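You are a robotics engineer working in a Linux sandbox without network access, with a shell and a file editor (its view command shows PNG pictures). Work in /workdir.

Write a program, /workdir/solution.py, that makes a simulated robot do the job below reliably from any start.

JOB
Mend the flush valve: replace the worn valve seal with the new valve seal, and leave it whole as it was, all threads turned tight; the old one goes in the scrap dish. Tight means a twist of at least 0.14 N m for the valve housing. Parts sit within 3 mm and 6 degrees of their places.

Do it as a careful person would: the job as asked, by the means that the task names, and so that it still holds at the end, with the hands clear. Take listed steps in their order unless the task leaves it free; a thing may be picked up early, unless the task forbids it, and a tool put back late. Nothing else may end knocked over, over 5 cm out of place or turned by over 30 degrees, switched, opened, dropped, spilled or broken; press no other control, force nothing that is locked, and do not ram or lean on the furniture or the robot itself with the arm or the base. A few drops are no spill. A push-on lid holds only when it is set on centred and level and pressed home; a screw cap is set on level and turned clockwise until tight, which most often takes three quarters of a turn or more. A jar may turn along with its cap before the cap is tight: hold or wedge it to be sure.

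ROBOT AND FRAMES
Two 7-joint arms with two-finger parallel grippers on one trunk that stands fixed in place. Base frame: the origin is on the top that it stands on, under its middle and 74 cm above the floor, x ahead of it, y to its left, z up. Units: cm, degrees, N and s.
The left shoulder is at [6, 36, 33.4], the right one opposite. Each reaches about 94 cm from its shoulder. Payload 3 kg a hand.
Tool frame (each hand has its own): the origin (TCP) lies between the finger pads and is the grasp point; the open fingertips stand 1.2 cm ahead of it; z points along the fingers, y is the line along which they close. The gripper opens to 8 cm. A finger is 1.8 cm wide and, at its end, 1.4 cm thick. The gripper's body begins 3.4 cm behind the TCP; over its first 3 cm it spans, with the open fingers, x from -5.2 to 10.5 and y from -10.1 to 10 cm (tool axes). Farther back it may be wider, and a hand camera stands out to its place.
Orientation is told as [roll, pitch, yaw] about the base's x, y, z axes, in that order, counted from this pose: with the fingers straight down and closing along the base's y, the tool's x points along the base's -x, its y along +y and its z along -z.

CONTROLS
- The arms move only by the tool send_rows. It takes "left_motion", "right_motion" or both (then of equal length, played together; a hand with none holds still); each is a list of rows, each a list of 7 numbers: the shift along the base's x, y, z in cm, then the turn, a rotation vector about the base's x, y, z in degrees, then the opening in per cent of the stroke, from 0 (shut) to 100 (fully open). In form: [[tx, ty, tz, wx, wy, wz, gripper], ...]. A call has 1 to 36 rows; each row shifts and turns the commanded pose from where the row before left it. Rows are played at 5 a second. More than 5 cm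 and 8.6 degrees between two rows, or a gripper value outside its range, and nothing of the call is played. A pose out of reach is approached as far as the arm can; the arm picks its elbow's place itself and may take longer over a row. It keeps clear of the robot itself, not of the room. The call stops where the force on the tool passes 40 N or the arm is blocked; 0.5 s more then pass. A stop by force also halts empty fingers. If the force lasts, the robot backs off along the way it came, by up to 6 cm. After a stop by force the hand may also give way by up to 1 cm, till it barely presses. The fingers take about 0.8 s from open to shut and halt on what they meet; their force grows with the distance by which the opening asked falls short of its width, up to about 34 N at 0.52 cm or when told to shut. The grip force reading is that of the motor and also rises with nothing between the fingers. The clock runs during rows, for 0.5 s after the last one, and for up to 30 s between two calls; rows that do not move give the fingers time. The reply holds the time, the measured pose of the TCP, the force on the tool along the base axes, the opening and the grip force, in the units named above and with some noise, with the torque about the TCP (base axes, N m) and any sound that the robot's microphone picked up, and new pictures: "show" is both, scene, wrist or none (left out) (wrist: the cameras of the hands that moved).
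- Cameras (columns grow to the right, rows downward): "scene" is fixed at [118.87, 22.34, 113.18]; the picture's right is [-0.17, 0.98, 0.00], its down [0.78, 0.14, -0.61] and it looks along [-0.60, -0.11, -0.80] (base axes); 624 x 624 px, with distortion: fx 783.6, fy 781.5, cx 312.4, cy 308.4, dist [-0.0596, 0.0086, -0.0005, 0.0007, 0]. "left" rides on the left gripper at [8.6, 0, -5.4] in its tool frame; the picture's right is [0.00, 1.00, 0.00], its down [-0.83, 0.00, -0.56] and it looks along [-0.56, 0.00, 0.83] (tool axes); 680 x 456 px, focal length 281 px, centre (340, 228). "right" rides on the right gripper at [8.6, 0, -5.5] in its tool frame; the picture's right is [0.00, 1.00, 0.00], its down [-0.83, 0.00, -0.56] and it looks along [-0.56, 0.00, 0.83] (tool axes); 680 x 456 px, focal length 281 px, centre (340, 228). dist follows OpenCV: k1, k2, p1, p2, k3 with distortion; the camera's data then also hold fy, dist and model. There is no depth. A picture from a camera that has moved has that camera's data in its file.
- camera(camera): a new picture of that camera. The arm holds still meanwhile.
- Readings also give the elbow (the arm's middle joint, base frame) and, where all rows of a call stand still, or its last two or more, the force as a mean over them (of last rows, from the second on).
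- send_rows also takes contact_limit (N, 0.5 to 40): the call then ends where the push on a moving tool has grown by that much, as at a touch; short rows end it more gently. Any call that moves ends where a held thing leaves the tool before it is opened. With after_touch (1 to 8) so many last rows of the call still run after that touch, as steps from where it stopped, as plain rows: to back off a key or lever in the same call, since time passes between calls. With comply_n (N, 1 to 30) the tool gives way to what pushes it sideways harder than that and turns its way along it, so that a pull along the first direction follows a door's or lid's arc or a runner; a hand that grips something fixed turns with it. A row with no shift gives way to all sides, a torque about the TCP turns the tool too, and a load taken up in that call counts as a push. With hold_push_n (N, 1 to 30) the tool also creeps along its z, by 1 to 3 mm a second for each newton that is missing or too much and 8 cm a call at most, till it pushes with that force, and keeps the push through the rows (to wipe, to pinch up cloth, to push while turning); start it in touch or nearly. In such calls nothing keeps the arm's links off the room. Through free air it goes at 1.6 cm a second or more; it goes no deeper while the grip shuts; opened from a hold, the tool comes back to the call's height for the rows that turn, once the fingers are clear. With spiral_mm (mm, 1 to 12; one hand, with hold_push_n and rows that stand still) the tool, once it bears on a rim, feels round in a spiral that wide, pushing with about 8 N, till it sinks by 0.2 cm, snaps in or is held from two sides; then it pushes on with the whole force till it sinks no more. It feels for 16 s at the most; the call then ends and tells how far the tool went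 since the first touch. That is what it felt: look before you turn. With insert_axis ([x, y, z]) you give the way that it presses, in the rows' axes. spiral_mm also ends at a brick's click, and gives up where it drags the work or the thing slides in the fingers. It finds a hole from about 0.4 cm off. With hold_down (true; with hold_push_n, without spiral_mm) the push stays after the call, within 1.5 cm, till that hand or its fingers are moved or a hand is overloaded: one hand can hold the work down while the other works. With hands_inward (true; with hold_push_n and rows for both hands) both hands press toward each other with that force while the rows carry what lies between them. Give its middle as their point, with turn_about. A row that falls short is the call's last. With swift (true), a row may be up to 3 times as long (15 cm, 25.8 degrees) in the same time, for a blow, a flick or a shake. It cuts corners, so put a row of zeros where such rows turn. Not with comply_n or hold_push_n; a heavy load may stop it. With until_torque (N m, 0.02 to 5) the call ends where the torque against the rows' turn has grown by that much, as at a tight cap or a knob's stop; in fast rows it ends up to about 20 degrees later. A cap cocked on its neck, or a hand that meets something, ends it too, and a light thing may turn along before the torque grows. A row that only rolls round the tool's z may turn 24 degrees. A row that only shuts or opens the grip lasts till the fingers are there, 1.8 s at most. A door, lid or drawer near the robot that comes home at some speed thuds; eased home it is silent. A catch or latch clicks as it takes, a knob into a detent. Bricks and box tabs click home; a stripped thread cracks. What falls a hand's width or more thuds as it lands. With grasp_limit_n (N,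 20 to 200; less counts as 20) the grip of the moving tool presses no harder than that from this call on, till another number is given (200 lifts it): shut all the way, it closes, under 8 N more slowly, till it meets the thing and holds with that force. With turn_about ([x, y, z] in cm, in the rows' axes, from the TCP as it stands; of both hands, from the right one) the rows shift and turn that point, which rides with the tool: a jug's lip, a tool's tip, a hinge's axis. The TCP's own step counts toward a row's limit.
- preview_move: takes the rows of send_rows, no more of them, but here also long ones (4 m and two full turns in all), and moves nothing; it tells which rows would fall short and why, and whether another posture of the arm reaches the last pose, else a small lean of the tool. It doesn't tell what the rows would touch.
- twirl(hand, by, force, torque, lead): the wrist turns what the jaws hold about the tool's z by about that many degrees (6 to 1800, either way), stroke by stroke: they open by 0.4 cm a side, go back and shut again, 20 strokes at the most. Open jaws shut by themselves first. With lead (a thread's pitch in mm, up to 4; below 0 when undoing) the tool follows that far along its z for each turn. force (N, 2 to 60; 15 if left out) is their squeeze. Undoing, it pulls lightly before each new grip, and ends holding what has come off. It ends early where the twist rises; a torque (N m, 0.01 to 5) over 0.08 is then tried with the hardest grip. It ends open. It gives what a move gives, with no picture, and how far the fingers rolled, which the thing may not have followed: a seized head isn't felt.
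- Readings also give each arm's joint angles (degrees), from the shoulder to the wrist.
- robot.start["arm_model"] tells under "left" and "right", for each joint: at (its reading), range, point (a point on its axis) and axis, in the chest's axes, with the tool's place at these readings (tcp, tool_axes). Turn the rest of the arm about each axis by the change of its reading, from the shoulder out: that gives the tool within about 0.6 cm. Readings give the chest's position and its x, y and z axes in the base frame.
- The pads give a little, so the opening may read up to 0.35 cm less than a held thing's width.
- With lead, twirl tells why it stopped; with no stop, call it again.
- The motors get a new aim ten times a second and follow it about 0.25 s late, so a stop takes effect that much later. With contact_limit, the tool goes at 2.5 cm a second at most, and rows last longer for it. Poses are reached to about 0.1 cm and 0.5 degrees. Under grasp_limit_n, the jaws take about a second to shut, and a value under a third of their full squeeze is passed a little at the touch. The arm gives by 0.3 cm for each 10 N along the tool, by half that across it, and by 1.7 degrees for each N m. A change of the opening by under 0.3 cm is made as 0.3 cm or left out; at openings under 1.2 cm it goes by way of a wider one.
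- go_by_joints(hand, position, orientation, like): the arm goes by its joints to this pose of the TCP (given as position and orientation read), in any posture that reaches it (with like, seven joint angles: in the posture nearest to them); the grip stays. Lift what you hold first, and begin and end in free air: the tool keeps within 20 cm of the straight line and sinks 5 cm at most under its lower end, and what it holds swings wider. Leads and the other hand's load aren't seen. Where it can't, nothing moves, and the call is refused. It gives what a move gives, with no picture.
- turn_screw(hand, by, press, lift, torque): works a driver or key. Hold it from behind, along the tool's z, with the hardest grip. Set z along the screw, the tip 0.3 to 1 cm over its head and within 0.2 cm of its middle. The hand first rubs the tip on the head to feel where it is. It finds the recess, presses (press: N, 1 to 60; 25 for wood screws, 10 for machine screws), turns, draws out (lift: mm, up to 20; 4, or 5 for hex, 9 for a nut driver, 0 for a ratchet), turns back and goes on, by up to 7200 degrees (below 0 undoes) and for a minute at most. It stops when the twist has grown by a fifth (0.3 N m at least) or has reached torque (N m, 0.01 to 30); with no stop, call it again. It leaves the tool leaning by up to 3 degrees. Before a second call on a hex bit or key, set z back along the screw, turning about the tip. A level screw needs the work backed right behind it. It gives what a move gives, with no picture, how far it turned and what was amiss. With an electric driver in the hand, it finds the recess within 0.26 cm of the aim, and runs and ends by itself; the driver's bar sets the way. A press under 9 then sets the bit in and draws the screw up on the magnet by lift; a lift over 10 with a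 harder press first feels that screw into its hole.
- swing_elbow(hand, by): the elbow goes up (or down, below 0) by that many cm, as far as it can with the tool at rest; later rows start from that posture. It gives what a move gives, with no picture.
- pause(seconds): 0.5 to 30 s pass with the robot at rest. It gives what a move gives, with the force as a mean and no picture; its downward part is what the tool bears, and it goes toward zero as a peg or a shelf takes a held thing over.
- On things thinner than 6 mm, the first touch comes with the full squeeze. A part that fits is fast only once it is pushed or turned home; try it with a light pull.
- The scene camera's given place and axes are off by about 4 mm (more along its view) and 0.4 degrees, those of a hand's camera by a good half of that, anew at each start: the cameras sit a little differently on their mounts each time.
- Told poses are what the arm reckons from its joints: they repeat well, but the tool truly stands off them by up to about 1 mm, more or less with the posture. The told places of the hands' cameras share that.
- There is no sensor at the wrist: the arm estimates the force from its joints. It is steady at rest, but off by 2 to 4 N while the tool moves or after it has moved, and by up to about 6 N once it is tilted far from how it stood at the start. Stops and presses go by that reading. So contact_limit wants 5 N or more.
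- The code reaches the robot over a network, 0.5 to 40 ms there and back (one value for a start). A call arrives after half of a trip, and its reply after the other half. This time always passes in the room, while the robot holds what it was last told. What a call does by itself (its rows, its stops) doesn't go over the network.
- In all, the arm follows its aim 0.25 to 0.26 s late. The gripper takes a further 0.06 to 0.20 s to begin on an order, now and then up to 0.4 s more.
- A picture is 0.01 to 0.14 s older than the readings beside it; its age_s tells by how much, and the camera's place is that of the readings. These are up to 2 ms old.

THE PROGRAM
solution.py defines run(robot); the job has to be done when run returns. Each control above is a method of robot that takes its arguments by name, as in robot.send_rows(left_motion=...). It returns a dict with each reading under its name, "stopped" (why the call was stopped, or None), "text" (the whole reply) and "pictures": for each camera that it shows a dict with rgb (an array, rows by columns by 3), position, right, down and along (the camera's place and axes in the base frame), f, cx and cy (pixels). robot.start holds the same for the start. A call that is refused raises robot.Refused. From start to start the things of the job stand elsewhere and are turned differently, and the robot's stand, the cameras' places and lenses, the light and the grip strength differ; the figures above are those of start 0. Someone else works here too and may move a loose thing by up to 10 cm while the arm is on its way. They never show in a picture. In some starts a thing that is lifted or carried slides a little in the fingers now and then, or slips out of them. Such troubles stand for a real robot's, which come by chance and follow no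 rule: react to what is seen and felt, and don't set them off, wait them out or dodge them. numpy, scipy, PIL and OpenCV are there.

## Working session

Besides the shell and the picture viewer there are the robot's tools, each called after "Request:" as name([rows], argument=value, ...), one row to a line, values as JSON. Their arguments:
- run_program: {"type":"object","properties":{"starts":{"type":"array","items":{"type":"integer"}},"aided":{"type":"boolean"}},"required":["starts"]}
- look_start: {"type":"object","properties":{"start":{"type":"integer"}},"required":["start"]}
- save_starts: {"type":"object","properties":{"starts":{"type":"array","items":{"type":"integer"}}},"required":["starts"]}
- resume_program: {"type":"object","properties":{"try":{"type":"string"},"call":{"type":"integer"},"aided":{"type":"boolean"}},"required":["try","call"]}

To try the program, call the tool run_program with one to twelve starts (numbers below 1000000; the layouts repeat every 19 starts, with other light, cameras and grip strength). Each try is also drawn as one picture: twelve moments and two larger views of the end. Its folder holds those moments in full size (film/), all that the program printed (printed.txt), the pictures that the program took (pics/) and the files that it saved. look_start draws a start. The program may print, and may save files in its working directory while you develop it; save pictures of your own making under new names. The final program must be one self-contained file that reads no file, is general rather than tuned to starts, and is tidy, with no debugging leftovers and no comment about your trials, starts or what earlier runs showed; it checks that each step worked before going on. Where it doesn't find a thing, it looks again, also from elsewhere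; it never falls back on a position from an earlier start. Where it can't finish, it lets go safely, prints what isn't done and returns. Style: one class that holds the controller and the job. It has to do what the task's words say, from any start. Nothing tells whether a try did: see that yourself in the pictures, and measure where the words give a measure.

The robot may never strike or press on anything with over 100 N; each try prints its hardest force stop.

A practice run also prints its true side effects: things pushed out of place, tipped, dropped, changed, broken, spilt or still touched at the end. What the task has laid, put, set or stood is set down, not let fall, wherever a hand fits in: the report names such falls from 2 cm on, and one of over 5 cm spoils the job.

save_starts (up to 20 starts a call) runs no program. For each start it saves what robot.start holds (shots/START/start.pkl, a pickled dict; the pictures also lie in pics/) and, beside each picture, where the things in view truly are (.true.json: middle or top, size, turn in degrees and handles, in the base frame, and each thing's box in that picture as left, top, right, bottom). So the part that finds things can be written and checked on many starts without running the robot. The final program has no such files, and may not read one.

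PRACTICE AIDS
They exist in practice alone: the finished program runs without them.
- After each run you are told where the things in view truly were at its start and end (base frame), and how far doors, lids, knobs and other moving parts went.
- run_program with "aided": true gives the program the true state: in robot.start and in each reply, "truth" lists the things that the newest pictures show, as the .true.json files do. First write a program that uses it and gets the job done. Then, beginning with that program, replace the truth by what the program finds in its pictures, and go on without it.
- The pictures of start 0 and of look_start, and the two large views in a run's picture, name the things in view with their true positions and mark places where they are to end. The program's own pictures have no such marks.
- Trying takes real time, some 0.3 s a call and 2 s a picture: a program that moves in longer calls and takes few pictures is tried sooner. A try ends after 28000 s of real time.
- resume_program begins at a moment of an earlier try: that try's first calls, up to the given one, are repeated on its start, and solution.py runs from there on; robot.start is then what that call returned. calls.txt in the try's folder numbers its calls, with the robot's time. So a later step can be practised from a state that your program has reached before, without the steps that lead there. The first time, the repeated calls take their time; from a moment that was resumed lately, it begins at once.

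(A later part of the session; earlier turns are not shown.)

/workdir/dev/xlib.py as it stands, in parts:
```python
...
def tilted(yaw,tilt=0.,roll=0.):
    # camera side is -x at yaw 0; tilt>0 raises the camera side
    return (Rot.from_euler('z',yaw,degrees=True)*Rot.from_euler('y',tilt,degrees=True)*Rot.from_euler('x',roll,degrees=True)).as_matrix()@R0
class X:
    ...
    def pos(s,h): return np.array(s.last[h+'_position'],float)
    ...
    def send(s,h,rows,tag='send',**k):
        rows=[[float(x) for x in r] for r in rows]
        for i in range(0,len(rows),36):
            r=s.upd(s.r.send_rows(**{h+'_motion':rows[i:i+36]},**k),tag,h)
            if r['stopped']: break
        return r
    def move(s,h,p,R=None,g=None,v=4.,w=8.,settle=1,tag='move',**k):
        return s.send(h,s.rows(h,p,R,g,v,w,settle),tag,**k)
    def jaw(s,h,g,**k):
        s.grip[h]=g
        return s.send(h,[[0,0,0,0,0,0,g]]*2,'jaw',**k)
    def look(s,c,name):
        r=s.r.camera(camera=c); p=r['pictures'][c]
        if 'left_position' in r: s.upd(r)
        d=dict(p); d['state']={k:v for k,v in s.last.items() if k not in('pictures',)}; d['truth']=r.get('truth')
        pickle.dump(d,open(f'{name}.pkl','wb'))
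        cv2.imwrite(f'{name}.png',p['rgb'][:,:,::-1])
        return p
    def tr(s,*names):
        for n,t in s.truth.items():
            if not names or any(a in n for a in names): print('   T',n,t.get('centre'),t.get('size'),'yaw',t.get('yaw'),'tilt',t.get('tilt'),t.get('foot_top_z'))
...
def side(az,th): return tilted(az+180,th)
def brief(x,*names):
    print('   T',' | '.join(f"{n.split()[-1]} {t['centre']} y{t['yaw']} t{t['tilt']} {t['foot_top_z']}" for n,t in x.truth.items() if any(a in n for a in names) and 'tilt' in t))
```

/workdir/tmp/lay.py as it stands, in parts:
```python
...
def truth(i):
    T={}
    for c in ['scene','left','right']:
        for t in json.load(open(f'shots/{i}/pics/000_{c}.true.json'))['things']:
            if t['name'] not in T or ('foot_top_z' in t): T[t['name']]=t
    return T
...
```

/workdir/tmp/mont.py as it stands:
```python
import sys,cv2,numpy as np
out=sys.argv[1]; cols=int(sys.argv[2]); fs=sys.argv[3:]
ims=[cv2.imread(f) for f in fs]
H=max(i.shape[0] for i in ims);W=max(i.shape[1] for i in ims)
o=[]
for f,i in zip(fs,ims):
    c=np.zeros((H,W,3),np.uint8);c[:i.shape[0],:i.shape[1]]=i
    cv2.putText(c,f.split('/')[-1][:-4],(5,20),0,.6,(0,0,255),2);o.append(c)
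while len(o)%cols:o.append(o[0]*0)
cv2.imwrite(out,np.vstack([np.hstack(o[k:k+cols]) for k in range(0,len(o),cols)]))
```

```bash
cd /workdir; d=$(ls -d runs/* | tail -1); echo $d; cat $d/printed.txt | cut -c1-200; tail -1 $d/calls.txt; cd $d;  python3 ../../tmp/mont.py ../../tmp/m.png 2 g0.png g1.png
```

```text
runs/006_start16
jaw t 90.7 stop None [49.74, -15.35, 10.36] [-0.1, -0.2, 120.2] [-1.2, -0.3, 0.8] [0.04, -0.13, 0.0] 6.8 0.0 [-10.9, 16.9, 33.6, 140.0, -20.1, 27.2, -80.6]
send t 92.2 stop None [49.81, -15.35, 10.4] [0.1, -0.3, 29.6] [-0.7, -0.5, 3.4] [-0.04, -0.02, -0.06] 6.8 0.0 [6.0, 14.6, 17.9, 140.5, -9.8, 25.7, 2.6]
jaw t 93.6 stop None [49.78, -15.35, 10.4] [0.0, 0.0, 30.0] [-0.4, 0.3, 3.5] [-0.05, 0.07, -0.04] 5.5 38.8 [6.0, 14.6, 17.9, 140.4, -10.0, 26.1, 2.5]
send t 96.1 stop None [49.94, -15.27, 10.47] [0.0, 0.0, 119.7] [1.9, 2.0, 10.8] [0.01, 0.07, 0.03] 5.5 39.0 [-9.9, 16.9, 32.7, 139.6, -19.9, 27.5, -80.3]
   T base [49.8, -15.0, 6.9] y49.0 t0 [0.0, 13.8] | housing [49.8, -15.0, 7.5] y-45.0 t0 [2.4, 12.6]
send t 97.7 stop None [49.75, -15.34, 10.56] [0.0, 0.0, 120.1] [0.0, 0.4, -2.7] [0.0, -0.02, 0.02] 5.5 38.8 [-10.2, 16.5, 33.0, 140.0, -19.6, 27.5, -80.8]
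   T base [49.6, -15.1, 7.0] y49.0 t0 [0.1, 13.9] | housing [49.6, -15.1, 7.6] y-45.0 t0 [2.5, 12.7]
send t 99.2 stop None [49.87, -15.33, 10.46] [0.0, 0.0, 120.1] [-2.4, -0.8, 7.6] [-0.02, 0.05, -0.01] 5.5 38.6 [-10.1, 16.8, 32.8, 139.7, -19.9, 27.5, -80.6]
jaw t 100.8 stop None [49.87, -15.33, 10.46] [0.0, 0.0, 120.1] [-0.3, 0.1, 0.2] [0.02, -0.09, 0.0] 6.8 0.2 [-10.0, 16.8, 32.8, 139.8, -19.9, 27.5, -80.6]
send t 102.3 stop None [49.85, -15.33, 10.39] [-0.1, -0.2, 29.9] [0.2, 1.1, 4.5] [-0.02, -0.13, -0.03] 6.8 0.1 [6.8, 14.6, 17.2, 140.3, -10.0, 25.8, 2.6]
jaw t 103.6 stop None [49.81, -15.34, 10.39] [0.0, -0.3, 29.7] [-0.1, 1.4, 4.4] [-0.03, -0.03, -0.01] 5.5 39.3 [6.8, 14.5, 17.2, 140.5, -9.8, 25.7, 2.6]
send t 106.1 stop None [49.87, -15.3, 10.46] [0.0, -0.3, 119.7] [-2.2, 0.9, 11.3] [-0.02, -0.04, 0.0] 5.5 39.4 [-9.7, 16.7, 32.5, 139.8, -19.0, 27.3, -81.0]
   T base [49.9, -15.3, 6.9] y49.0 t0 [0.0, 13.8] | housing [49.9, -15.3, 7.6] y45.0 t0 [2.5, 12.7]
send t 107.7 stop None [49.81, -15.33, 10.61] [0.0, -0.3, 120.1] [-0.7, 0.7, -2.9] [0.02, -0.21, -0.03] 5.5 38.8 [-10.0, 16.4, 32.8, 139.9, -18.7, 27.5, -81.6]
   T base [49.8, -15.3, 7.1] y49.0 t0 [0.2, 14.0] | housing [49.8, -15.3, 7.8] y45.0 t0 [2.7, 12.9]
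send t 109.3 stop None [49.85, -15.31, 10.46] [0.0, -0.3, 120.1] [-1.8, -0.1, 4.8] [0.02, -0.08, 0.03] 5.5 39.2 [-9.8, 16.7, 32.6, 139.8, -19.1, 27.3, -81.4]
jaw t 110.8 stop None [49.85, -15.3, 10.45] [0.0, -0.3, 120.1] [-0.6, 0.7, 0.6] [0.02, -0.18, 0.02] 6.8 0.0 [-9.8, 16.7, 32.6, 139.8, -19.1, 27.3, -81.3]
send t 112.3 stop None [49.9, -15.28, 10.4] [0.1, -0.1, 29.8] [0.0, 0.0, 4.8] [0.01, 0.02, 0.06] 6.8 0.0 [7.2, 14.6, 16.8, 140.3, -9.4, 25.9, 2.1]
jaw t 114.0 stop None [49.87, -15.31, 10.4] [0.1, -0.2, 29.8] [0.2, 0.8, 4.1] [0.13, 0.01, 0.07] 5.5 39.4 [7.2, 14.5, 16.8, 140.4, -9.4, 25.8, 2.1]
send t 116.5 stop None [49.84, -15.26, 10.47] [0.0, -0.2, 120.0] [0.4, 1.5, 6.5] [-0.04, -0.01, -0.01] 5.5 38.7 [-9.2, 16.6, 32.1, 139.8, -18.8, 27.4, -81.4]
   T base [49.9, -15.3, 6.9] y50.0 t0 [0.0, 13.8] | housing [49.9, -15.3, 7.7] y135.0 t0 [2.6, 12.8]
send t 118.0 stop None [49.76, -15.29, 10.57] [0.1, -0.2, 120.0] [-0.1, 0.5, -3.3] [0.05, -0.12, -0.01] 5.5 38.3 [-9.4, 16.4, 32.3, 139.9, -18.5, 27.5, -81.5]
   T base [49.8, -15.3, 7.0] y50.0 t0 [0.1, 13.9] | housing [49.8, -15.3, 7.8] y135.0 t0 [2.7, 12.9]
send t 119.6 stop None [49.8, -15.28, 10.46] [0.1, -0.2, 120.0] [-1.3, -0.6, 4.0] [0.01, -0.08, 0.05] 5.5 39.1 [-9.2, 16.6, 32.1, 139.8, -18.8, 27.4, -81.4]
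jaw t 121.2 stop None [49.8, -15.28, 10.46] [0.1, -0.2, 120.0] [-0.2, 0.4, -0.1] [0.04, -0.15, 0.05] 6.8 0.0 [-9.2, 16.6, 32.1, 139.8, -18.8, 27.4, -81.3]
send t 122.7 stop None [49.84, -15.3, 10.37] [-0.1, -0.2, 29.8] [-1.9, -0.6, 4.9] [0.1, -0.16, 0.0] 6.8 0.1 [7.7, 14.5, 16.4, 140.4, -9.4, 25.8, 2.2]
jaw t 124.3 stop None [49.85, -15.32, 10.37] [-0.1, -0.3, 29.7] [0.5, 1.1, 4.0] [0.19, -0.07, 0.04] 5.5 39.1 [7.7, 14.5, 16.3, 140.5, -9.4, 25.6, 2.3]
send t 126.8 stop None [49.89, -15.29, 10.46] [-0.1, -0.2, 119.9] [0.9, -0.2, 9.5] [-0.08, 0.15, -0.03] 5.5 39.4 [-8.7, 16.6, 31.6, 139.8, -18.5, 27.2, -81.5]
   T base [49.9, -15.3, 6.9] y50.0 t0 [0.0, 13.8] | housing [49.9, -15.3, 7.8] y-135.0 t0 [2.7, 12.9]
send t 128.4 stop None [49.81, -15.32, 10.56] [-0.1, -0.2, 119.9] [0.1, 0.0, -4.2] [0.01, 0.03, -0.01] 5.5 38.4 [-8.9, 16.3, 31.8, 140.0, -18.3, 27.2, -81.7]
   T base [49.8, -15.3, 7.0] y50.0 t0 [0.1, 13.9] | housing [49.8, -15.3, 7.9] y-135.0 t0 [2.8, 13.0]
send t 130.0 stop None [49.87, -15.33, 10.45] [0.0, -0.3, 119.9] [-2.2, -0.6, 6.3] [-0.01, 0.15, 0.03] 5.5 39.5 [-8.8, 16.5, 31.7, 139.8, -18.5, 27.2, -81.6]
jaw t 131.7 stop None [49.87, -15.33, 10.44] [0.0, -0.3, 119.9] [-0.1, 0.3, -0.9] [0.0, 0.03, 0.02] 6.8 0.0 [-8.8, 16.5, 31.7, 139.8, -18.5, 27.2, -81.5]
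send t 133.2 stop None [49.86, -15.31, 10.38] [0.0, -0.1, 29.7] [-1.6, -0.6, 4.0] [0.01, -0.15, -0.03] 6.8 0.0 [8.0, 14.5, 16.1, 140.3, -9.0, 25.9, 2.0]
jaw t 135.1 stop None [49.85, -15.32, 10.38] [-0.1, -0.1, 30.0] [-1.8, -0.4, 4.0] [0.04, -0.09, -0.05] 5.5 38.8 [8.0, 14.5, 16.0, 140.3, -9.2, 25.9, 1.9]
send t 137.6 stop None [49.89, -15.29, 10.46] [-0.1, -0.2, 119.6] [-1.0, 1.3, 10.2] [0.08, 0.14, -0.05] 5.5 39.2 [-8.3, 16.5, 31.2, 139.8, -18.4, 27.2, -81.3]
   T base [49.9, -15.3, 6.9] y51.0 t0 [0.0, 13.8] | housing [49.9, -15.3, 7.8] y-45.0 t0 [2.7, 12.9]
send t 139.1 stop None [49.79, -15.35, 10.51] [-0.1, -0.2, 120.1] [0.3, 0.7, -3.3] [0.08, 0.0, -0.02] 5.5 39.2 [-8.6, 16.2, 31.5, 140.0, -18.2, 27.2, -81.9]
   T base [49.8, -15.3, 7.0] y51.0 t0 [0.1, 13.9] | housing [49.8, -15.3, 7.9] y-45.0 t0 [2.8, 13.0]
send t 140.7 stop None [49.83, -15.33, 10.46] [0.0, -0.1, 120.1] [-2.3, -0.1, 7.9] [0.05, 0.15, -0.01] 5.5 39.2 [-8.5, 16.4, 31.3, 139.9, -18.4, 27.2, -81.8]
move t 142.2 stop None [49.75, -15.31, 14.1] [0.0, -0.2, 120.1] [0.2, 1.1, -2.8] [-0.03, -0.03, -0.07] 5.5 39.0 [-11.2, 10.4, 35.4, 140.5, -11.2, 31.5, -86.9]
move t 145.2 stop None [49.91, -15.27, 24.46] [-0.1, -0.2, 120.1] [0.1, 0.0, -3.9] [0.02, -0.09, -0.1] 5.5 39.2 [-12.1, -4.8, 37.2, 137.1, 4.2, 46.8, -98.0]
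   T valve base [49.9, -15.3, 20.9] [11.6, 8.4, 13.8] yaw 51.0 tilt 0 [14.0, 27.8]
   T new valve seal [39.6, -35.1, 1.1] [4.6, 4.4, 1.4] yaw 62.0 tilt 0 [0.4, 1.8]
   T valve housing [49.9, -15.3, 21.8] [5.7, 5.7, 10.2] yaw -45.0 tilt 0 [16.7, 26.9]
   T flush button [58.0, -31.9, 1.0] [4.2, 4.2, 1.9] yaw 46.0 tilt 0 [0.0, 1.9]
   T spares tray [39.6, -35.1, 0.6] [11.0, 11.0, 1.1] yaw 62.0 tilt 0 [0.0, 1.1]
   T valve leaflet [22.7, 5.3, 13.3] [42.0, 19.3, 26.5] yaw 97.0 tilt 0 [0.0, 26.5]
   T scrap dish [46.8, 24.8, 1.1] [11.0, 11.0, 2.2] yaw 75.0 tilt 0 [0.0, 2.2]
102 145.2 s camera
```

View /workdir/tmp/m.png

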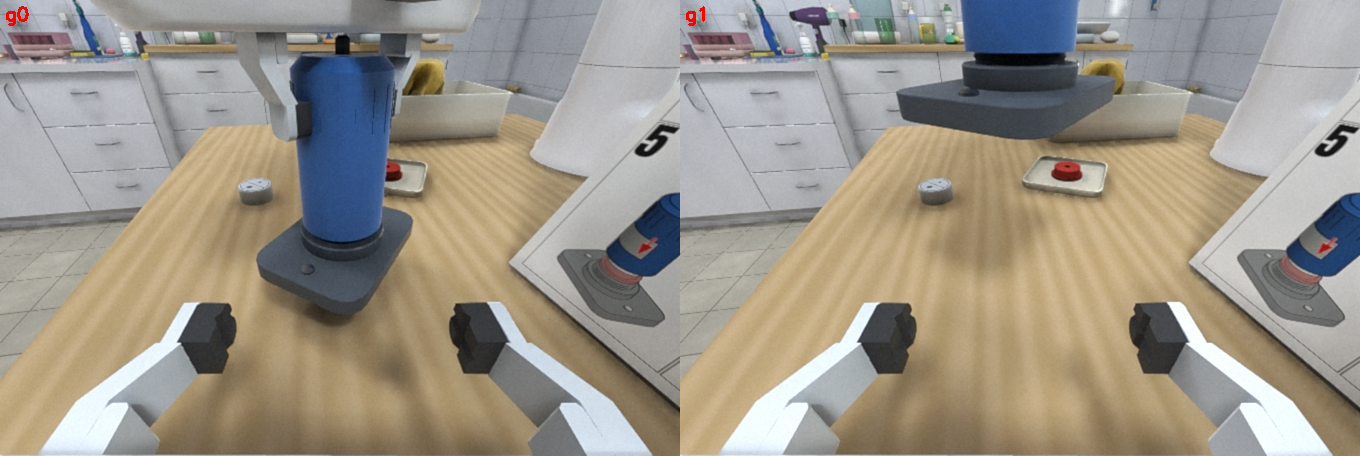

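```bash
cd /workdir; tail -7 runs/006_start16/calls.txt; cat > dev/e5.py <<'E'
def run(robot):
    x=X(robot); h='right'; o='left'
    x.grip={'left':100,'right':0}
    for k in range(10):
        x.jaw(h,85)
        x.move(h,[49.85,-15.3,11.6],tilted(30),w=8.5,tag=None)
        x.jaw(h,0)
        x.send(h,[[0,0,0,0,0,0,0]]*2+[[0,0,0,0,0,15,0]]*6+[[0]*7]*2,hold_push_n=8)
        x.send(h,[[0,0,.4,0,0,0,0]]*2+[[0]*7]*3)
        x.look(o,f'f{k}'); brief(x,'base','housing')
        if x.truth['valve base']['foot_top_z'][0]<.1: break
        x.send(h,[[0,0,-.25,0,0,0,0]]*2+[[0]*7]*3,tag=None)
    p=x.pos(h)
    x.move(h,p+[0,0,4],v=1); x.look(o,'g0')
    x.move(h,p+[0,0,14],v=1); x.look(o,'g1');x.tr()
E
sed -i "s/return s.send(h,\[\[0,0,0,0,0,0,g\]\]\*2,'jaw',\*\*k)/return s.send(h,[[0,0,0,0,0,0,g]]*2,k.pop('tag',None),**k)/" dev/xlib.py
cat dev/xlib.py dev/e5.py > solution.py
```

```text
96 139.1 s send_rows
97 139.2 s camera
98 140.7 s send_rows
99 142.2 s send_rows
100 142.3 s camera
101 145.2 s send_rows
102 145.2 s camera
```

Request:
resume_program(try="runs/006_start16", call=98, aided=true)

```text
start 16: the program ran to its end; ended at 166 s after 17 calls; force stops 0; side effects: fv housing is still touched; picture: runs/007_start16/film.png
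truly, at the start (base frame, cm): valve base middle [49.8, -15.3, 6.9], turned 46.0 degrees; new valve seal middle [39.6, -35.1, 1.1], turned 62.0 degrees; valve housing middle [49.8, -15.3, 7.3], turned 46.0 degrees; flush button middle [49.8, -15.3, 13.4], turned 46.0 degrees; scrap dish top [46.8, 24.8, 0.4], turned -105.0 degrees; spares tray middle [39.6, -35.1, 0.6], turned 62.0 degrees; scrap dish middle [46.8, 24.8, 1.1], turned 75.0 degrees; valve leaflet middle [22.7, 5.3, 13.3], turned 97.0 degrees
truly, at the end (base frame, cm): valve base middle [49.8, -15.2, 6.9], turned 52.0 degrees; new valve seal middle [39.6, -35.1, 1.1], turned 62.0 degrees; valve plunger middle [49.9, -15.2, 8.0], turned 52.0 degrees; valve float middle [49.8, -15.2, 6.6], turned 52.0 degrees; valve housing middle [49.8, -15.3, 22.4], turned 135.0 degrees; flush button middle [58.0, -31.9, 1.0], turned 46.0 degrees; worn valve seal middle [49.8, -15.2, 4.1], turned 52.0 degrees; valve leaflet middle [22.7, 5.3, 13.3], turned 97.0 degrees; scrap dish middle [46.8, 24.8, 1.1], turned 75.0 degrees; spares tray middle [39.6, -35.1, 0.6], turned 62.0 degrees
send t 149.3 stop None [49.89, -15.29, 11.28] [0.1, 0.2, 120.0] [0.4, 1.4, 6.5] [-0.13, -0.06, -0.07] 5.5 38.8 [-7.6, 14.9, 31.0, 139.9, -16.7, 28.2, -82.8]
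send t 150.8 stop None [49.77, -15.34, 11.61] [0.1, 0.2, 120.1] [-1.0, 0.5, -3.2] [-0.06, -0.16, -0.03] 5.5 38.8 [-8.0, 14.3, 31.4, 140.2, -16.0, 28.5, -83.4]
   T base [49.8, -15.3, 7.2] y51.0 t0 [0.3, 14.1] | housing [49.8, -15.3, 8.2] y45.0 t0 [3.1, 13.3]
send t 160.3 stop None [49.89, -15.22, 11.61] [0.2, -0.1, 119.9] [-0.9, 1.9, 6.8] [0.02, -0.04, 0.06] 5.5 38.9 [-7.5, 14.5, 31.0, 139.8, -15.4, 28.8, -83.5]
send t 161.8 stop None [49.77, -15.22, 12.12] [0.2, -0.1, 119.9] [-0.4, 0.7, -1.2] [0.05, -0.1, -0.02] 5.5 38.9 [-8.0, 13.5, 31.7, 140.1, -14.3, 29.3, -84.3]
   T base [49.8, -15.2, 6.9] y52.0 t0 [0.0, 13.8] | housing [49.8, -15.2, 8.4] y135.0 t0 [3.3, 13.5]
move t 163.4 stop None [49.75, -15.24, 16.1] [0.2, -0.1, 119.8] [-0.2, 1.2, -1.5] [-0.15, -0.01, -0.09] 5.5 38.8 [-10.0, 7.0, 34.8, 140.1, -6.9, 34.6, -89.5]
move t 166.4 stop None [49.81, -15.27, 26.09] [0.2, -0.1, 119.9] [-0.6, 0.7, -1.7] [-0.06, -0.07, -0.16] 5.5 39.0 [-9.6, -6.5, 34.7, 136.0, 5.0, 49.6, -98.2]
   T valve base [49.8, -15.2, 6.9] [11.6, 8.4, 13.8] yaw 52.0 tilt 0 [0.0, 13.8]
   T new valve seal [39.6, -35.1, 1.1] [4.6, 4.4, 1.4] yaw 62.0 tilt 0 [0.4, 1.8]
   T valve housing [49.8, -15.3, 22.4] [5.7, 5.7, 10.2] yaw 135.0 tilt 0 [17.3, 27.5]
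   T flush button [58.0, -31.9, 1.0] [4.2, 4.2, 1.9] yaw 46.0 tilt 0 [0.0, 1.9]
   T spares tray [39.6, -35.1, 0.6] [11.0, 11.0, 1.1] yaw 62.0 tilt 0 [0.0, 1.1]
   T valve leaflet [22.7, 5.3, 13.3] [42.0, 19.3, 26.5] yaw 97.0 tilt 0 [0.0, 26.5]
   T scrap dish [46.8, 24.8, 1.1] [11.0, 11.0, 2.2] yaw 75.0 tilt 0 [0.0, 2.2]
   T valve plunger [49.9, -15.2, 8.0] [4.2, 4.0, 6.4] yaw 52.0 tilt 0 [4.8, 11.2]
   T valve float [49.8, -15.2, 6.6] [4.4, 4.4, 2.6] yaw 52.0 tilt 0 [5.3, 7.9]
   T worn valve seal [49.8, -15.2, 4.1] [4.6, 4.4, 1.4] yaw 52.0 tilt 0 [3.4, 4.8]
```

```bash
cd /workdir; d=$(ls -d runs/* | tail -1); echo $d; cat $d/printed.txt | cut -c1-170; tail -1 $d/calls.txt; cd $d;  python3 ../../tmp/mont.py ../../tmp/m.png 2 g0.png g1.png
```

```text
runs/007_start16
send t 149.3 stop None [49.89, -15.29, 11.28] [0.1, 0.2, 120.0] [0.4, 1.4, 6.5] [-0.13, -0.06, -0.07] 5.5 38.8 [-7.6, 14.9, 31.0, 139.9, -16.7, 28.2, -82.8]
send t 150.8 stop None [49.77, -15.34, 11.61] [0.1, 0.2, 120.1] [-1.0, 0.5, -3.2] [-0.06, -0.16, -0.03] 5.5 38.8 [-8.0, 14.3, 31.4, 140.2, -16.0, 28.5, -83.4]
   T base [49.8, -15.3, 7.2] y51.0 t0 [0.3, 14.1] | housing [49.8, -15.3, 8.2] y45.0 t0 [3.1, 13.3]
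send t 160.3 stop None [49.89, -15.22, 11.61] [0.2, -0.1, 119.9] [-0.9, 1.9, 6.8] [0.02, -0.04, 0.06] 5.5 38.9 [-7.5, 14.5, 31.0, 139.8, -15.4, 28.8, -83.5]
send t 161.8 stop None [49.77, -15.22, 12.12] [0.2, -0.1, 119.9] [-0.4, 0.7, -1.2] [0.05, -0.1, -0.02] 5.5 38.9 [-8.0, 13.5, 31.7, 140.1, -14.3, 29.3, -84.3]
   T base [49.8, -15.2, 6.9] y52.0 t0 [0.0, 13.8] | housing [49.8, -15.2, 8.4] y135.0 t0 [3.3, 13.5]
move t 163.4 stop None [49.75, -15.24, 16.1] [0.2, -0.1, 119.8] [-0.2, 1.2, -1.5] [-0.15, -0.01, -0.09] 5.5 38.8 [-10.0, 7.0, 34.8, 140.1, -6.9, 34.6, -89.5]
move t 166.4 stop None [49.81, -15.27, 26.09] [0.2, -0.1, 119.9] [-0.6, 0.7, -1.7] [-0.06, -0.07, -0.16] 5.5 39.0 [-9.6, -6.5, 34.7, 136.0, 5.0, 49.6, -98.2]
   T valve base [49.8, -15.2, 6.9] [11.6, 8.4, 13.8] yaw 52.0 tilt 0 [0.0, 13.8]
   T new valve seal [39.6, -35.1, 1.1] [4.6, 4.4, 1.4] yaw 62.0 tilt 0 [0.4, 1.8]
   T valve housing [49.8, -15.3, 22.4] [5.7, 5.7, 10.2] yaw 135.0 tilt 0 [17.3, 27.5]
   T flush button [58.0, -31.9, 1.0] [4.2, 4.2, 1.9] yaw 46.0 tilt 0 [0.0, 1.9]
   T spares tray [39.6, -35.1, 0.6] [11.0, 11.0, 1.1] yaw 62.0 tilt 0 [0.0, 1.1]
   T valve leaflet [22.7, 5.3, 13.3] [42.0, 19.3, 26.5] yaw 97.0 tilt 0 [0.0, 26.5]
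   T scrap dish [46.8, 24.8, 1.1] [11.0, 11.0, 2.2] yaw 75.0 tilt 0 [0.0, 2.2]
   T valve plunger [49.9, -15.2, 8.0] [4.2, 4.0, 6.4] yaw 52.0 tilt 0 [4.8, 11.2]
   T valve float [49.8, -15.2, 6.6] [4.4, 4.4, 2.6] yaw 52.0 tilt 0 [5.3, 7.9]
   T worn valve seal [49.8, -15.2, 4.1] [4.6, 4.4, 1.4] yaw 52.0 tilt 0 [3.4, 4.8]
115 166.4 s camera
```

View /workdir/tmp/m.png

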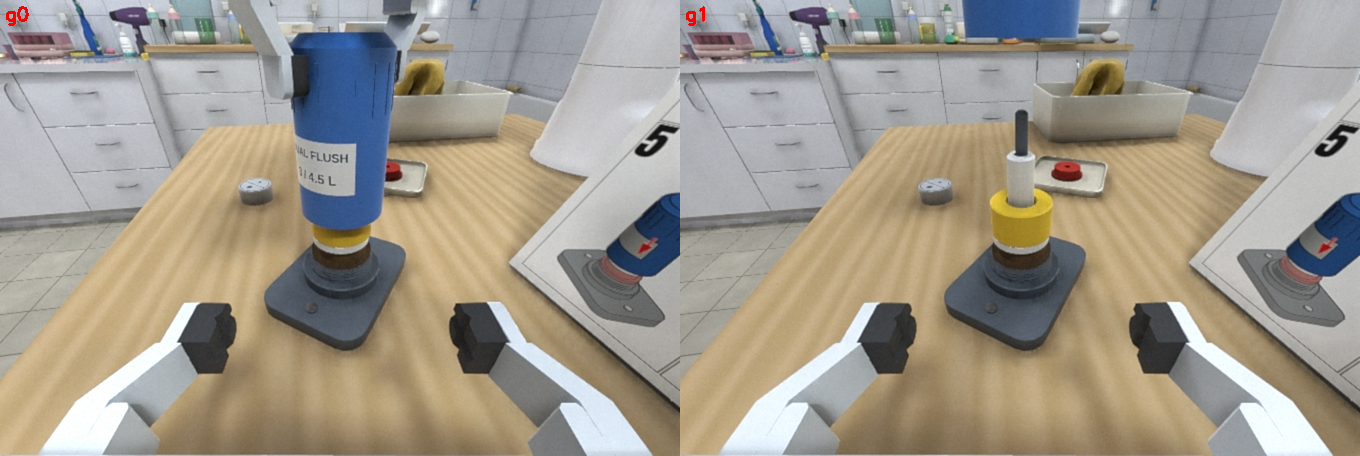

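```bash
cd /workdir; cat > dev/e6.py <<'E'
def run(robot):
    x=X(robot); h='right'; o='left'
    x.grip={'left':100,'right':0}
    V=np.array([49.8,-15.2,0])
    P=np.array([48,-28,0.])
    x.look(h,'i0')
    x.move(h,P+[0,0,26],tilted(30)); x.move(h,P+[0,0,10],v=2); x.move(h,P+[0,0,8],v=.2,contact_limit=5)
    x.jaw(h,100); x.move(h,P+[0,0,22])
    x.move(h,V+[0,0,20],tilted(80),g=40); x.look(h,'i1')
    x.move(h,V+[0,0,10.9],v=1,contact_limit=6); x.jaw(h,0,grasp_limit_n=20,tag='jaw'); x.look(h,'i2'); x.look(o,'i3')
    x.move(h,V+[0,0,12],v=.3,settle=3); x.look(o,'i4'); brief(x,'base','plunger','float','worn')
    x.move(h,V+[0,0,22],v=1); x.look(o,'i5'); x.look(h,'i6'); brief(x,'base','plunger','float','worn')
    P=np.array([60,-22,0.])
    x.move(h,P+[0,0,22]); x.move(h,P+[0,0,7.5],v=2); x.move(h,P+[0,0,5.5],v=.2,contact_limit=5)
    x.jaw(h,50); x.move(h,P+[0,0,12]); x.look(h,'i7'); x.move(h,P+[0,-15,28])
    R=side(-100,40); f=np.array([np.cos(np.radians(-100)),np.sin(np.radians(-100)),0])
    x.move(o,V-8*f+[0,0,20]); x.move(o,V-.5*f+[0,0,17],R,g=75); x.look(o,'i8')
    x.move(o,V-.5*f+[0,0,4.9],R,v=.5,contact_limit=5); x.look(o,'i9'); x.look('scene','i10')
    x.jaw(o,0,grasp_limit_n=20,tag='jaw'); x.look(o,'i11')
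    x.move(o,V-.5*f+[0,0,5.9],v=.3,settle=3); x.look(o,'i12'); brief(x,'base','plunger','float','worn','housing')
E
cat dev/xlib.py dev/e6.py > solution.py
```

```text
(no output)
```

Request:
resume_program(try="runs/007_start16", call=115, aided=true)

```text
start 16: the program ran to its end; ended at 215 s after 34 calls; force stops 0; side effects: fv worn is still touched; picture: runs/008_start16/film.png
truly, at the start (base frame, cm): valve base middle [49.8, -15.3, 6.9], turned 46.0 degrees; new valve seal middle [39.6, -35.1, 1.1], turned 62.0 degrees; valve housing middle [49.8, -15.3, 7.3], turned 46.0 degrees; flush button middle [49.8, -15.3, 13.4], turned 46.0 degrees; scrap dish top [46.8, 24.8, 0.4], turned -105.0 degrees; spares tray middle [39.6, -35.1, 0.6], turned 62.0 degrees; scrap dish middle [46.8, 24.8, 1.1], turned 75.0 degrees; valve leaflet middle [22.7, 5.3, 13.3], turned 97.0 degrees
truly, at the end (base frame, cm): valve base middle [49.8, -15.5, 7.8], turned 50.0 degrees; new valve seal middle [39.6, -35.1, 1.1], turned 62.0 degrees; valve plunger middle [60.0, -22.0, 3.2], turned 52.0 degrees; valve float middle [59.9, -22.0, 1.8], turned 52.0 degrees; valve housing middle [48.0, -28.0, 5.1], turned 45.0 degrees; flush button middle [58.0, -31.9, 1.0], turned 46.0 degrees; worn valve seal middle [49.8, -15.5, 5.0], turned 47.0 degrees; scrap dish top [46.8, 24.8, 0.4], turned -105.0 degrees; spares tray middle [39.6, -35.1, 0.6], turned 62.0 degrees; valve leaflet middle [22.7, 5.3, 13.3], turned 97.0 degrees; scrap dish middle [46.8, 24.8, 1.1], turned 75.0 degrees
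 4.1] y52.0 t0 [3.4, 4.8]
move t 190.3 stop None [49.8, -15.2, 22.06] [-0.1, 0.0, 79.8] [-0.3, 0.3, -0.2] [0.05, -0.03, -0.05] 1.73 18.1 [-17.5, -2.0, 43.0, 138.4, 1.9, 43.0, -55.8]
   T base [49.9, -15.2, 6.9] y52.0 t0 [0.0, 13.8] | plunger [49.8, -15.2, 19.2] y52.0 t1 [15.9, 22.4] | float [49.8, -15.2, 17.8] y52.0 t1 [16.4, 19.1] | seal [49.9, -15.2, 4.1] y52.0 t0 [3.4, 4.8]
move t 192.0 stop None [60.06, -22.06, 22.0] [-0.1, 0.0, 79.8] [0.9, 0.3, -0.1] [0.05, 0.05, -0.02] 1.73 17.8 [-20.9, 12.0, 36.1, 123.7, -9.7, 46.9, -58.5]
move t 194.3 stop None [59.97, -21.96, 7.51] [-0.1, 0.0, 79.8] [0.0, 0.7, -0.6] [-0.03, -0.12, 0.02] 1.73 18.0 [-14.4, 30.0, 27.4, 124.1, -26.4, 31.4, -47.1]
move t 197.0 stop stopped in row 11 (right hand): the force on the tool changed by as much as was asked; the commanded pose now lies on the row's line, as far along as the tool got [60.01, -21.97, 6.13] [-0.1, 0.0, 79.8] [-0.1, 1.5, -0.3] [0.0, -0.09, -0.08] 1.73 17.8 [-13.4, 31.9, 26.1, 123.6, -27.7, 30.1, -46.2]
     ["stopped in row 11 (right hand): the force on the tool changed by as much as was asked; the commanded pose now lies on the row's line, as far along as the tool got"]
move t 199.5 stop None [59.94, -21.98, 11.97] [-0.1, 0.0, 79.8] [-0.1, 0.9, -1.1] [-0.03, -0.08, -0.12] 4.03 0.1 [-17.3, 24.1, 31.2, 125.2, -21.4, 35.6, -50.5]
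move t 201.4 stop None [60.01, -37.04, 28.0] [-0.1, -0.1, 79.8] [0.3, 0.5, -0.8] [0.02, 0.08, -0.07] 4.03 0.0 [-33.8, 2.3, 32.9, 124.3, -1.5, 53.7, -79.8]
move t 202.8 stop None [51.19, -7.33, 20.04] [92.7, 90.0, 172.9] [2.5, -1.2, 1.7] [0.58, -0.23, 0.07] 7.97 0.1 [7.4, 32.1, 20.8, 118.8, 98.2, 73.0, 28.2]
move t 204.9 stop None [49.9, -14.68, 16.96] [0.4, 40.1, 80.1] [0.7, 0.1, 1.4] [0.44, 0.02, 0.05] 5.97 0.1 [33.9, 27.9, 12.7, 111.3, 59.6, 31.3, 74.3]
move t 210.7 stop None [49.87, -14.64, 4.99] [0.1, 39.9, 80.3] [1.9, -0.5, 0.8] [0.29, -0.03, 0.04] 5.97 0.0 [31.8, 43.0, 16.5, 105.7, 67.5, 23.7, 60.9]
jaw t 212.5 stop None [49.89, -14.64, 5.0] [0.1, 39.9, 80.3] [2.2, -0.2, 0.9] [0.27, 0.0, -0.02] 4.3 18.7 [31.8, 43.0, 16.5, 105.7, 67.5, 23.8, 60.9]
move t 214.5 stop None [49.9, -14.73, 5.91] [0.1, 39.9, 80.3] [1.5, -1.4, -3.4] [0.27, 0.15, -0.13] 4.3 18.8 [32.1, 41.9, 16.2, 106.2, 66.8, 24.2, 62.1]
   T base [49.8, -15.5, 7.8] y50.0 t0 [0.9, 14.7] | plunger [60.0, -22.0, 3.2] y52.0 t0 [0.0, 6.4] | float [59.9, -22.0, 1.8] y52.0 t0 [0.5, 3.1] | housing [48.0, -28.0, 5.1] y45.0 t0 [0.0, 10.2] | seal [49.8, -15.5, 5.0] y47.0 t0 [4.3, 5.7]
```

```bash
cd /workdir; d=$(ls -d runs/* | tail -1); echo $d; grep -v "^     \[.stopped" $d/printed.txt | sed 's/stopped in row \([0-9]*\).*got/STOP\1/' | cut -c1-200; tail -1 $d/calls.txt; cd $d;  python3 ../../tmp/mont.py ../../tmp/m.png 3 i0.png i1.png i2.png i5.png i6.png i7.png i8.png i9.png i12.png
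```

```text
runs/008_start16
move t 169.6 stop None [48.0, -27.93, 26.09] [-0.3, -0.1, 30.2] [0.8, 0.1, -0.4] [0.1, 0.05, 0.02] 5.5 39.0 [-23.4, -18.3, 34.4, 146.5, 13.2, 49.3, -29.3]
move t 172.1 stop None [47.98, -28.07, 9.98] [-0.3, -0.1, 30.3] [-1.5, 0.0, -2.3] [0.11, -0.23, 0.05] 5.5 38.8 [-25.0, 9.6, 32.9, 151.0, -15.0, 21.4, -8.6]
move t 174.3 stop STOP8 [47.98, -27.94, 8.83] [-0.3, -0.1, 30.3] [-0.7, 0.3, -1.2] [0.14, 0.0, 0.01] 5.5 38.8 [-23.4, 11.9, 30.8, 150.5, -18.6, 20.0, -5.9]
move t 177.1 stop None [47.97, -27.98, 21.98] [-0.2, -0.1, 30.3] [-0.7, 0.2, -0.7] [0.1, -0.07, -0.03] 8.0 0.1 [-24.5, -13.1, 36.1, 149.0, 11.2, 41.9, -27.7]
move t 179.2 stop None [49.8, -15.17, 20.03] [-0.1, 0.0, 79.9] [-0.2, -0.3, -0.3] [-0.01, -0.13, -0.01] 3.23 0.0 [-15.8, 1.1, 41.2, 139.2, -1.2, 39.9, -53.5]
move t 183.6 stop None [49.77, -15.16, 10.92] [-0.1, 0.0, 79.8] [-1.0, 0.8, -0.5] [0.09, -0.16, 0.16] 3.23 0.1 [-13.0, 16.5, 36.0, 139.8, -20.8, 28.2, -39.5]
jaw t 185.3 stop None [49.78, -15.17, 10.92] [-0.1, 0.0, 79.8] [-0.6, 0.0, -0.2] [0.14, -0.15, 0.12] 1.73 18.2 [-13.0, 16.5, 35.9, 139.8, -20.8, 28.2, -39.5]
move t 187.4 stop None [49.83, -15.25, 11.97] [-0.1, 0.0, 79.8] [-0.2, 0.3, -0.6] [0.13, -0.09, -0.02] 1.73 18.5 [-14.1, 14.8, 37.3, 140.0, -18.5, 29.4, -41.3]
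   T base [49.8, -15.2, 6.9] y52.0 t0 [0.0, 13.8] | plunger [49.9, -15.2, 9.1] y52.0 t1 [5.9, 12.3] | float [49.8, -15.2, 7.7] y52.0 t1 [6.4, 9.0] | seal [49.8, -15.2, 4.1] y52.0 t0 [3.4, 4.8]
move t 190.3 stop None [49.8, -15.2, 22.06] [-0.1, 0.0, 79.8] [-0.3, 0.3, -0.2] [0.05, -0.03, -0.05] 1.73 18.1 [-17.5, -2.0, 43.0, 138.4, 1.9, 43.0, -55.8]
   T base [49.9, -15.2, 6.9] y52.0 t0 [0.0, 13.8] | plunger [49.8, -15.2, 19.2] y52.0 t1 [15.9, 22.4] | float [49.8, -15.2, 17.8] y52.0 t1 [16.4, 19.1] | seal [49.9, -15.2, 4.1] y52.0 t0 [3.4, 4.8]
move t 192.0 stop None [60.06, -22.06, 22.0] [-0.1, 0.0, 79.8] [0.9, 0.3, -0.1] [0.05, 0.05, -0.02] 1.73 17.8 [-20.9, 12.0, 36.1, 123.7, -9.7, 46.9, -58.5]
move t 194.3 stop None [59.97, -21.96, 7.51] [-0.1, 0.0, 79.8] [0.0, 0.7, -0.6] [-0.03, -0.12, 0.02] 1.73 18.0 [-14.4, 30.0, 27.4, 124.1, -26.4, 31.4, -47.1]
move t 197.0 stop STOP11 [60.01, -21.97, 6.13] [-0.1, 0.0, 79.8] [-0.1, 1.5, -0.3] [0.0, -0.09, -0.08] 1.73 17.8 [-13.4, 31.9, 26.1, 123.6, -27.7, 30.1, -46.2]
move t 199.5 stop None [59.94, -21.98, 11.97] [-0.1, 0.0, 79.8] [-0.1, 0.9, -1.1] [-0.03, -0.08, -0.12] 4.03 0.1 [-17.3, 24.1, 31.2, 125.2, -21.4, 35.6, -50.5]
move t 201.4 stop None [60.01, -37.04, 28.0] [-0.1, -0.1, 79.8] [0.3, 0.5, -0.8] [0.02, 0.08, -0.07] 4.03 0.0 [-33.8, 2.3, 32.9, 124.3, -1.5, 53.7, -79.8]
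move t 202.8 stop None [51.19, -7.33, 20.04] [92.7, 90.0, 172.9] [2.5, -1.2, 1.7] [0.58, -0.23, 0.07] 7.97 0.1 [7.4, 32.1, 20.8, 118.8, 98.2, 73.0, 28.2]
move t 204.9 stop None [49.9, -14.68, 16.96] [0.4, 40.1, 80.1] [0.7, 0.1, 1.4] [0.44, 0.02, 0.05] 5.97 0.1 [33.9, 27.9, 12.7, 111.3, 59.6, 31.3, 74.3]
move t 210.7 stop None [49.87, -14.64, 4.99] [0.1, 39.9, 80.3] [1.9, -0.5, 0.8] [0.29, -0.03, 0.04] 5.97 0.0 [31.8, 43.0, 16.5, 105.7, 67.5, 23.7, 60.9]
jaw t 212.5 stop None [49.89, -14.64, 5.0] [0.1, 39.9, 80.3] [2.2, -0.2, 0.9] [0.27, 0.0, -0.02] 4.3 18.7 [31.8, 43.0, 16.5, 105.7, 67.5, 23.8, 60.9]
move t 214.5 stop None [49.9, -14.73, 5.91] [0.1, 39.9, 80.3] [1.5, -1.4, -3.4] [0.27, 0.15, -0.13] 4.3 18.8 [32.1, 41.9, 16.2, 106.2, 66.8, 24.2, 62.1]
   T base [49.8, -15.5, 7.8] y50.0 t0 [0.9, 14.7] | plunger [60.0, -22.0, 3.2] y52.0 t0 [0.0, 6.4] | float [59.9, -22.0, 1.8] y52.0 t0 [0.5, 3.1] | housing [48.0, -28.0, 5.1] y45.0 t0 [0.0, 10.2] | se
149 214.5 s camera
```

View /workdir/tmp/m.png

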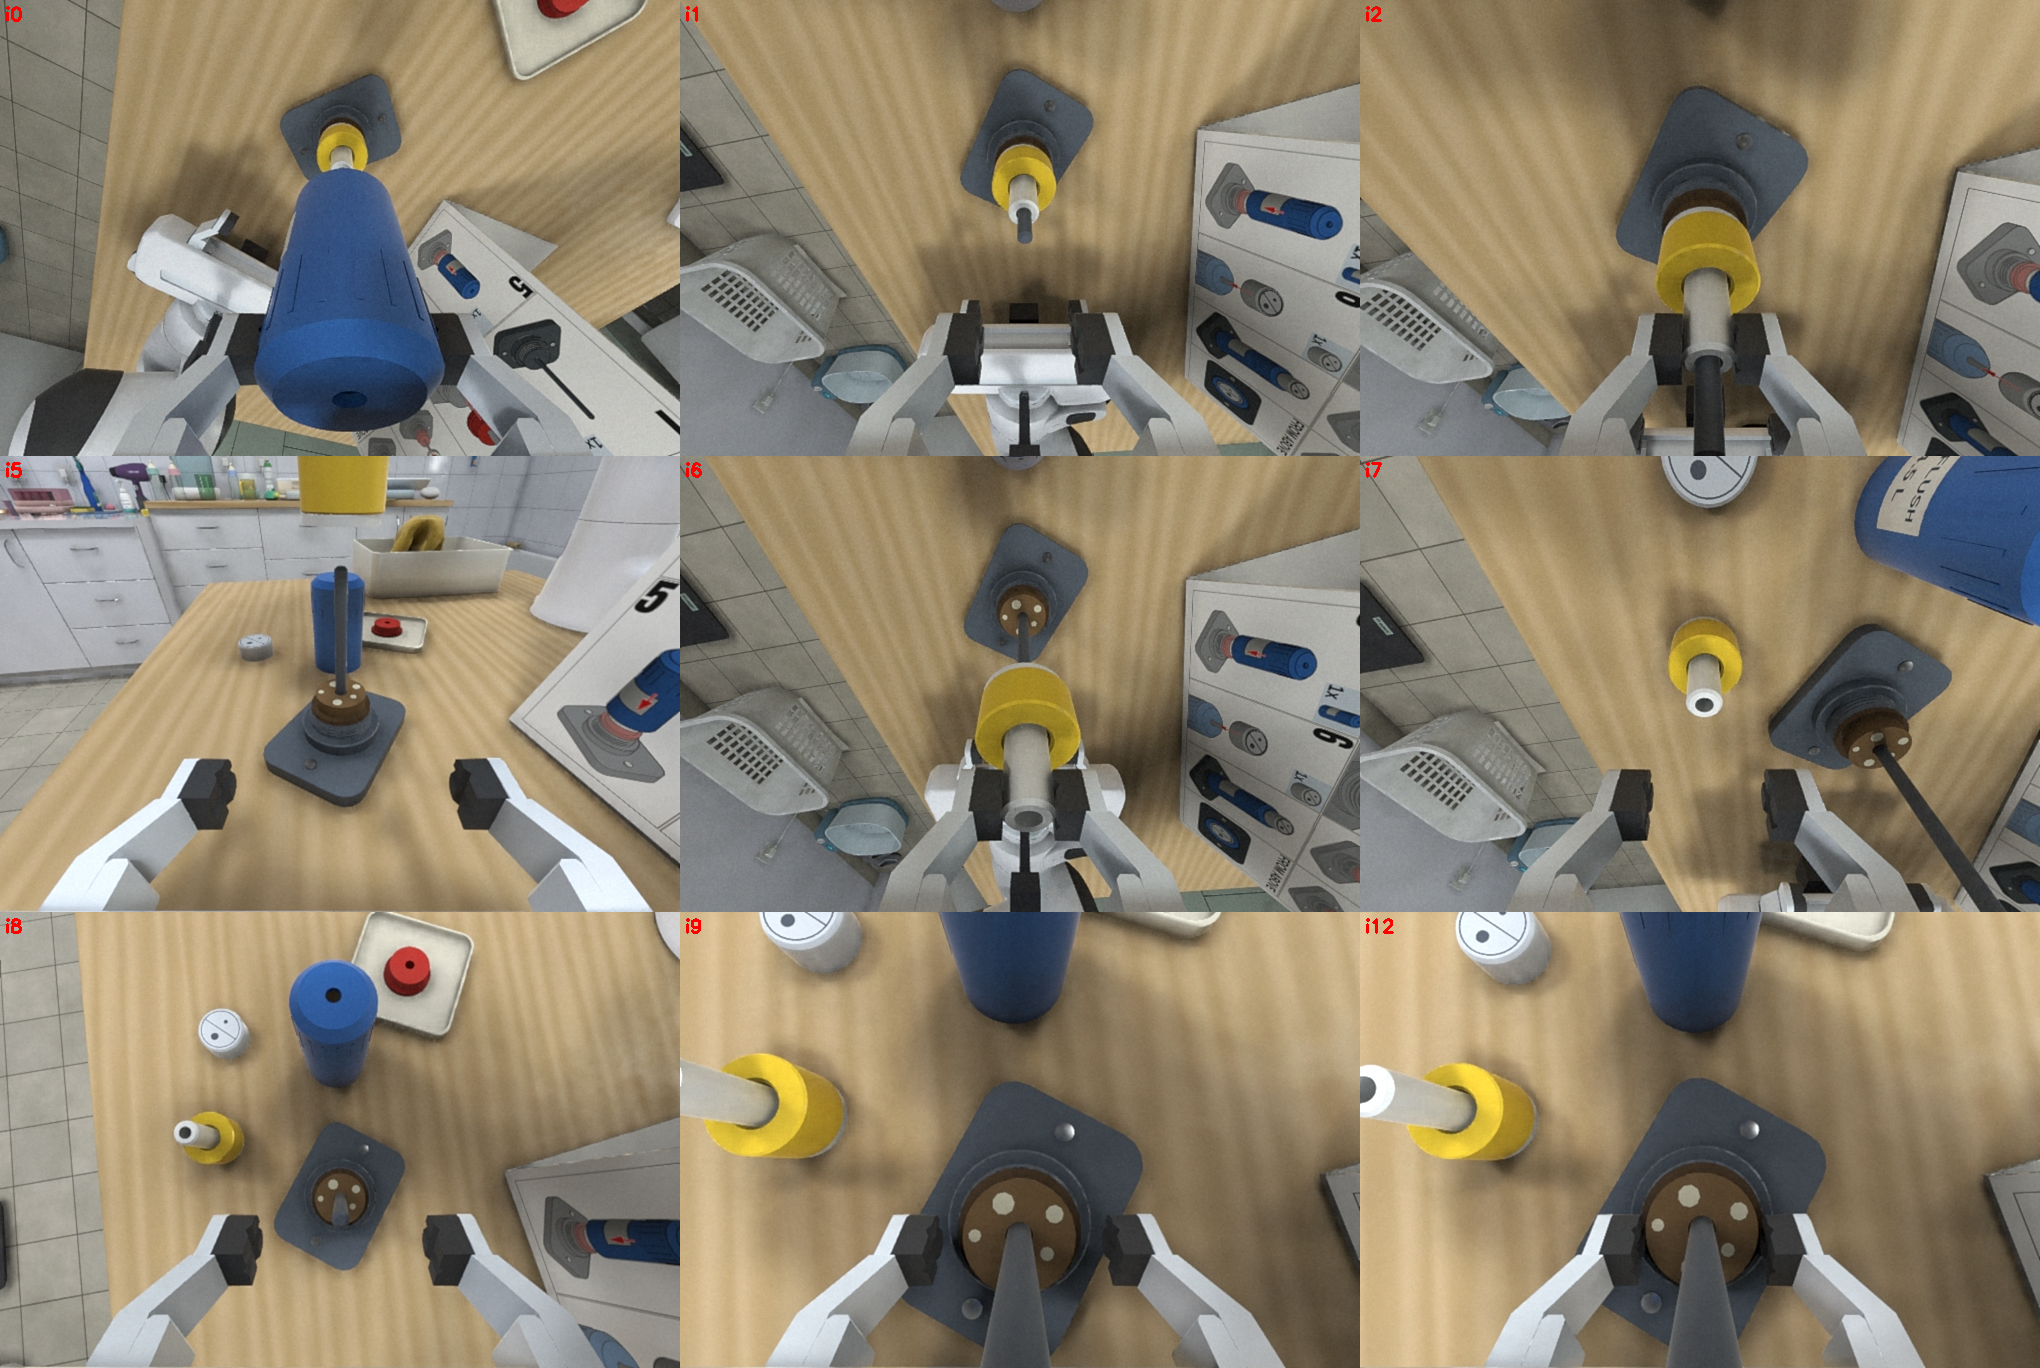

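```bash
cd /workdir; cat > tmp/out.sh <<'E'
#!/bin/bash
d=$(ls -d /workdir/runs/* | tail -1); echo $d; grep -v "^     \[.stopped" $d/printed.txt | sed 's/stopped in row \([0-9]*\).*got/STOP\1/' | cut -c1-${1:-200}; tail -1 $d/calls.txt
E
chmod +x tmp/out.sh; cat > dev/e7.py <<'E'
def run(robot):
    x=X(robot); h='right'; o='left'
    x.grip={'left':100,'right':0}
    V=np.array([49.8,-15.2,0]); N=dict(tag=None)
    P=np.array([66,-8,0.])
    x.move(h,P+[0,0,26],tilted(30),**N); x.move(h,P+[0,0,10],v=2,**N); x.move(h,P+[0,0,8],v=.2,contact_limit=5,**N)
    x.jaw(h,100); x.move(h,P+[0,0,22],**N)
    x.move(h,V+[0,0,20],tilted(80),g=40,**N)
    x.move(h,V+[0,0,10.9],v=1,contact_limit=6,**N); x.jaw(h,0,grasp_limit_n=20)
    x.move(h,V+[0,0,22],v=1,**N)
    P=np.array([66,-22,0.])
    x.move(h,P+[0,0,22],**N); x.move(h,P+[0,0,7.5],v=2,**N); x.move(h,P+[0,0,5.5],v=.2,contact_limit=5,**N)
    x.jaw(h,50); x.move(h,P+[0,0,20],**N)
    f=np.array([np.cos(np.radians(80)),np.sin(np.radians(80)),0])
    R=side(80,45)
    x.move(h,V-8*f+[0,0,20],tilted(-10),**N); x.move(h,V-8*f+[0,0,20],tilted(-100)); x.move(h,V-.5*f+[0,0,17],R,g=75); x.look(h,'j0')
    x.move(h,V-.5*f+[0,0,4.9],R,v=.5,contact_limit=5)
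    x.jaw(h,0,grasp_limit_n=60,tag='jaw')
    x.move(o,V+8*f+[0,0,8.5],side(-100,90),g=30,v=2); x.look(o,'j1')
    x.move(o,V+.5*f+[0,0,8.5],side(-100,90),v=.5,contact_limit=5)
    x.jaw(o,0,grasp_limit_n=200,tag='jaw'); x.look(o,'j2'); x.look(h,'j3'); x.look('scene','j4')
    for i in range(14):
        r=x.send(h,[[0,0,.15,0,0,0,0],[0]*7,[0]*7,[0]*7]); print('      o',r['left_position'],r['left_force'])
        if 'pop' in r['text']: break
    x.look(h,'j5'); brief(x,'base','worn')
    x.jaw(o,30); x.move(o,V+10*f+[0,0,8.5],v=2); x.look(o,'j6');brief(x,'base','worn')
    for i in range(4):
        x.move(h,x.pos(h)+[0,0,1.],v=.5,settle=3); x.look(o,'j7'); brief(x,'base','worn')
    if x.truth['valve base']['foot_top_z'][0]<.2:
        x.move(h,V-.5*f+[0,0,17],v=1); x.look(h,'j8'); x.look(o,'j9'); brief(x,'base','worn')
E
cat dev/xlib.py dev/e7.py > solution.py
```

```text
(no output)
```

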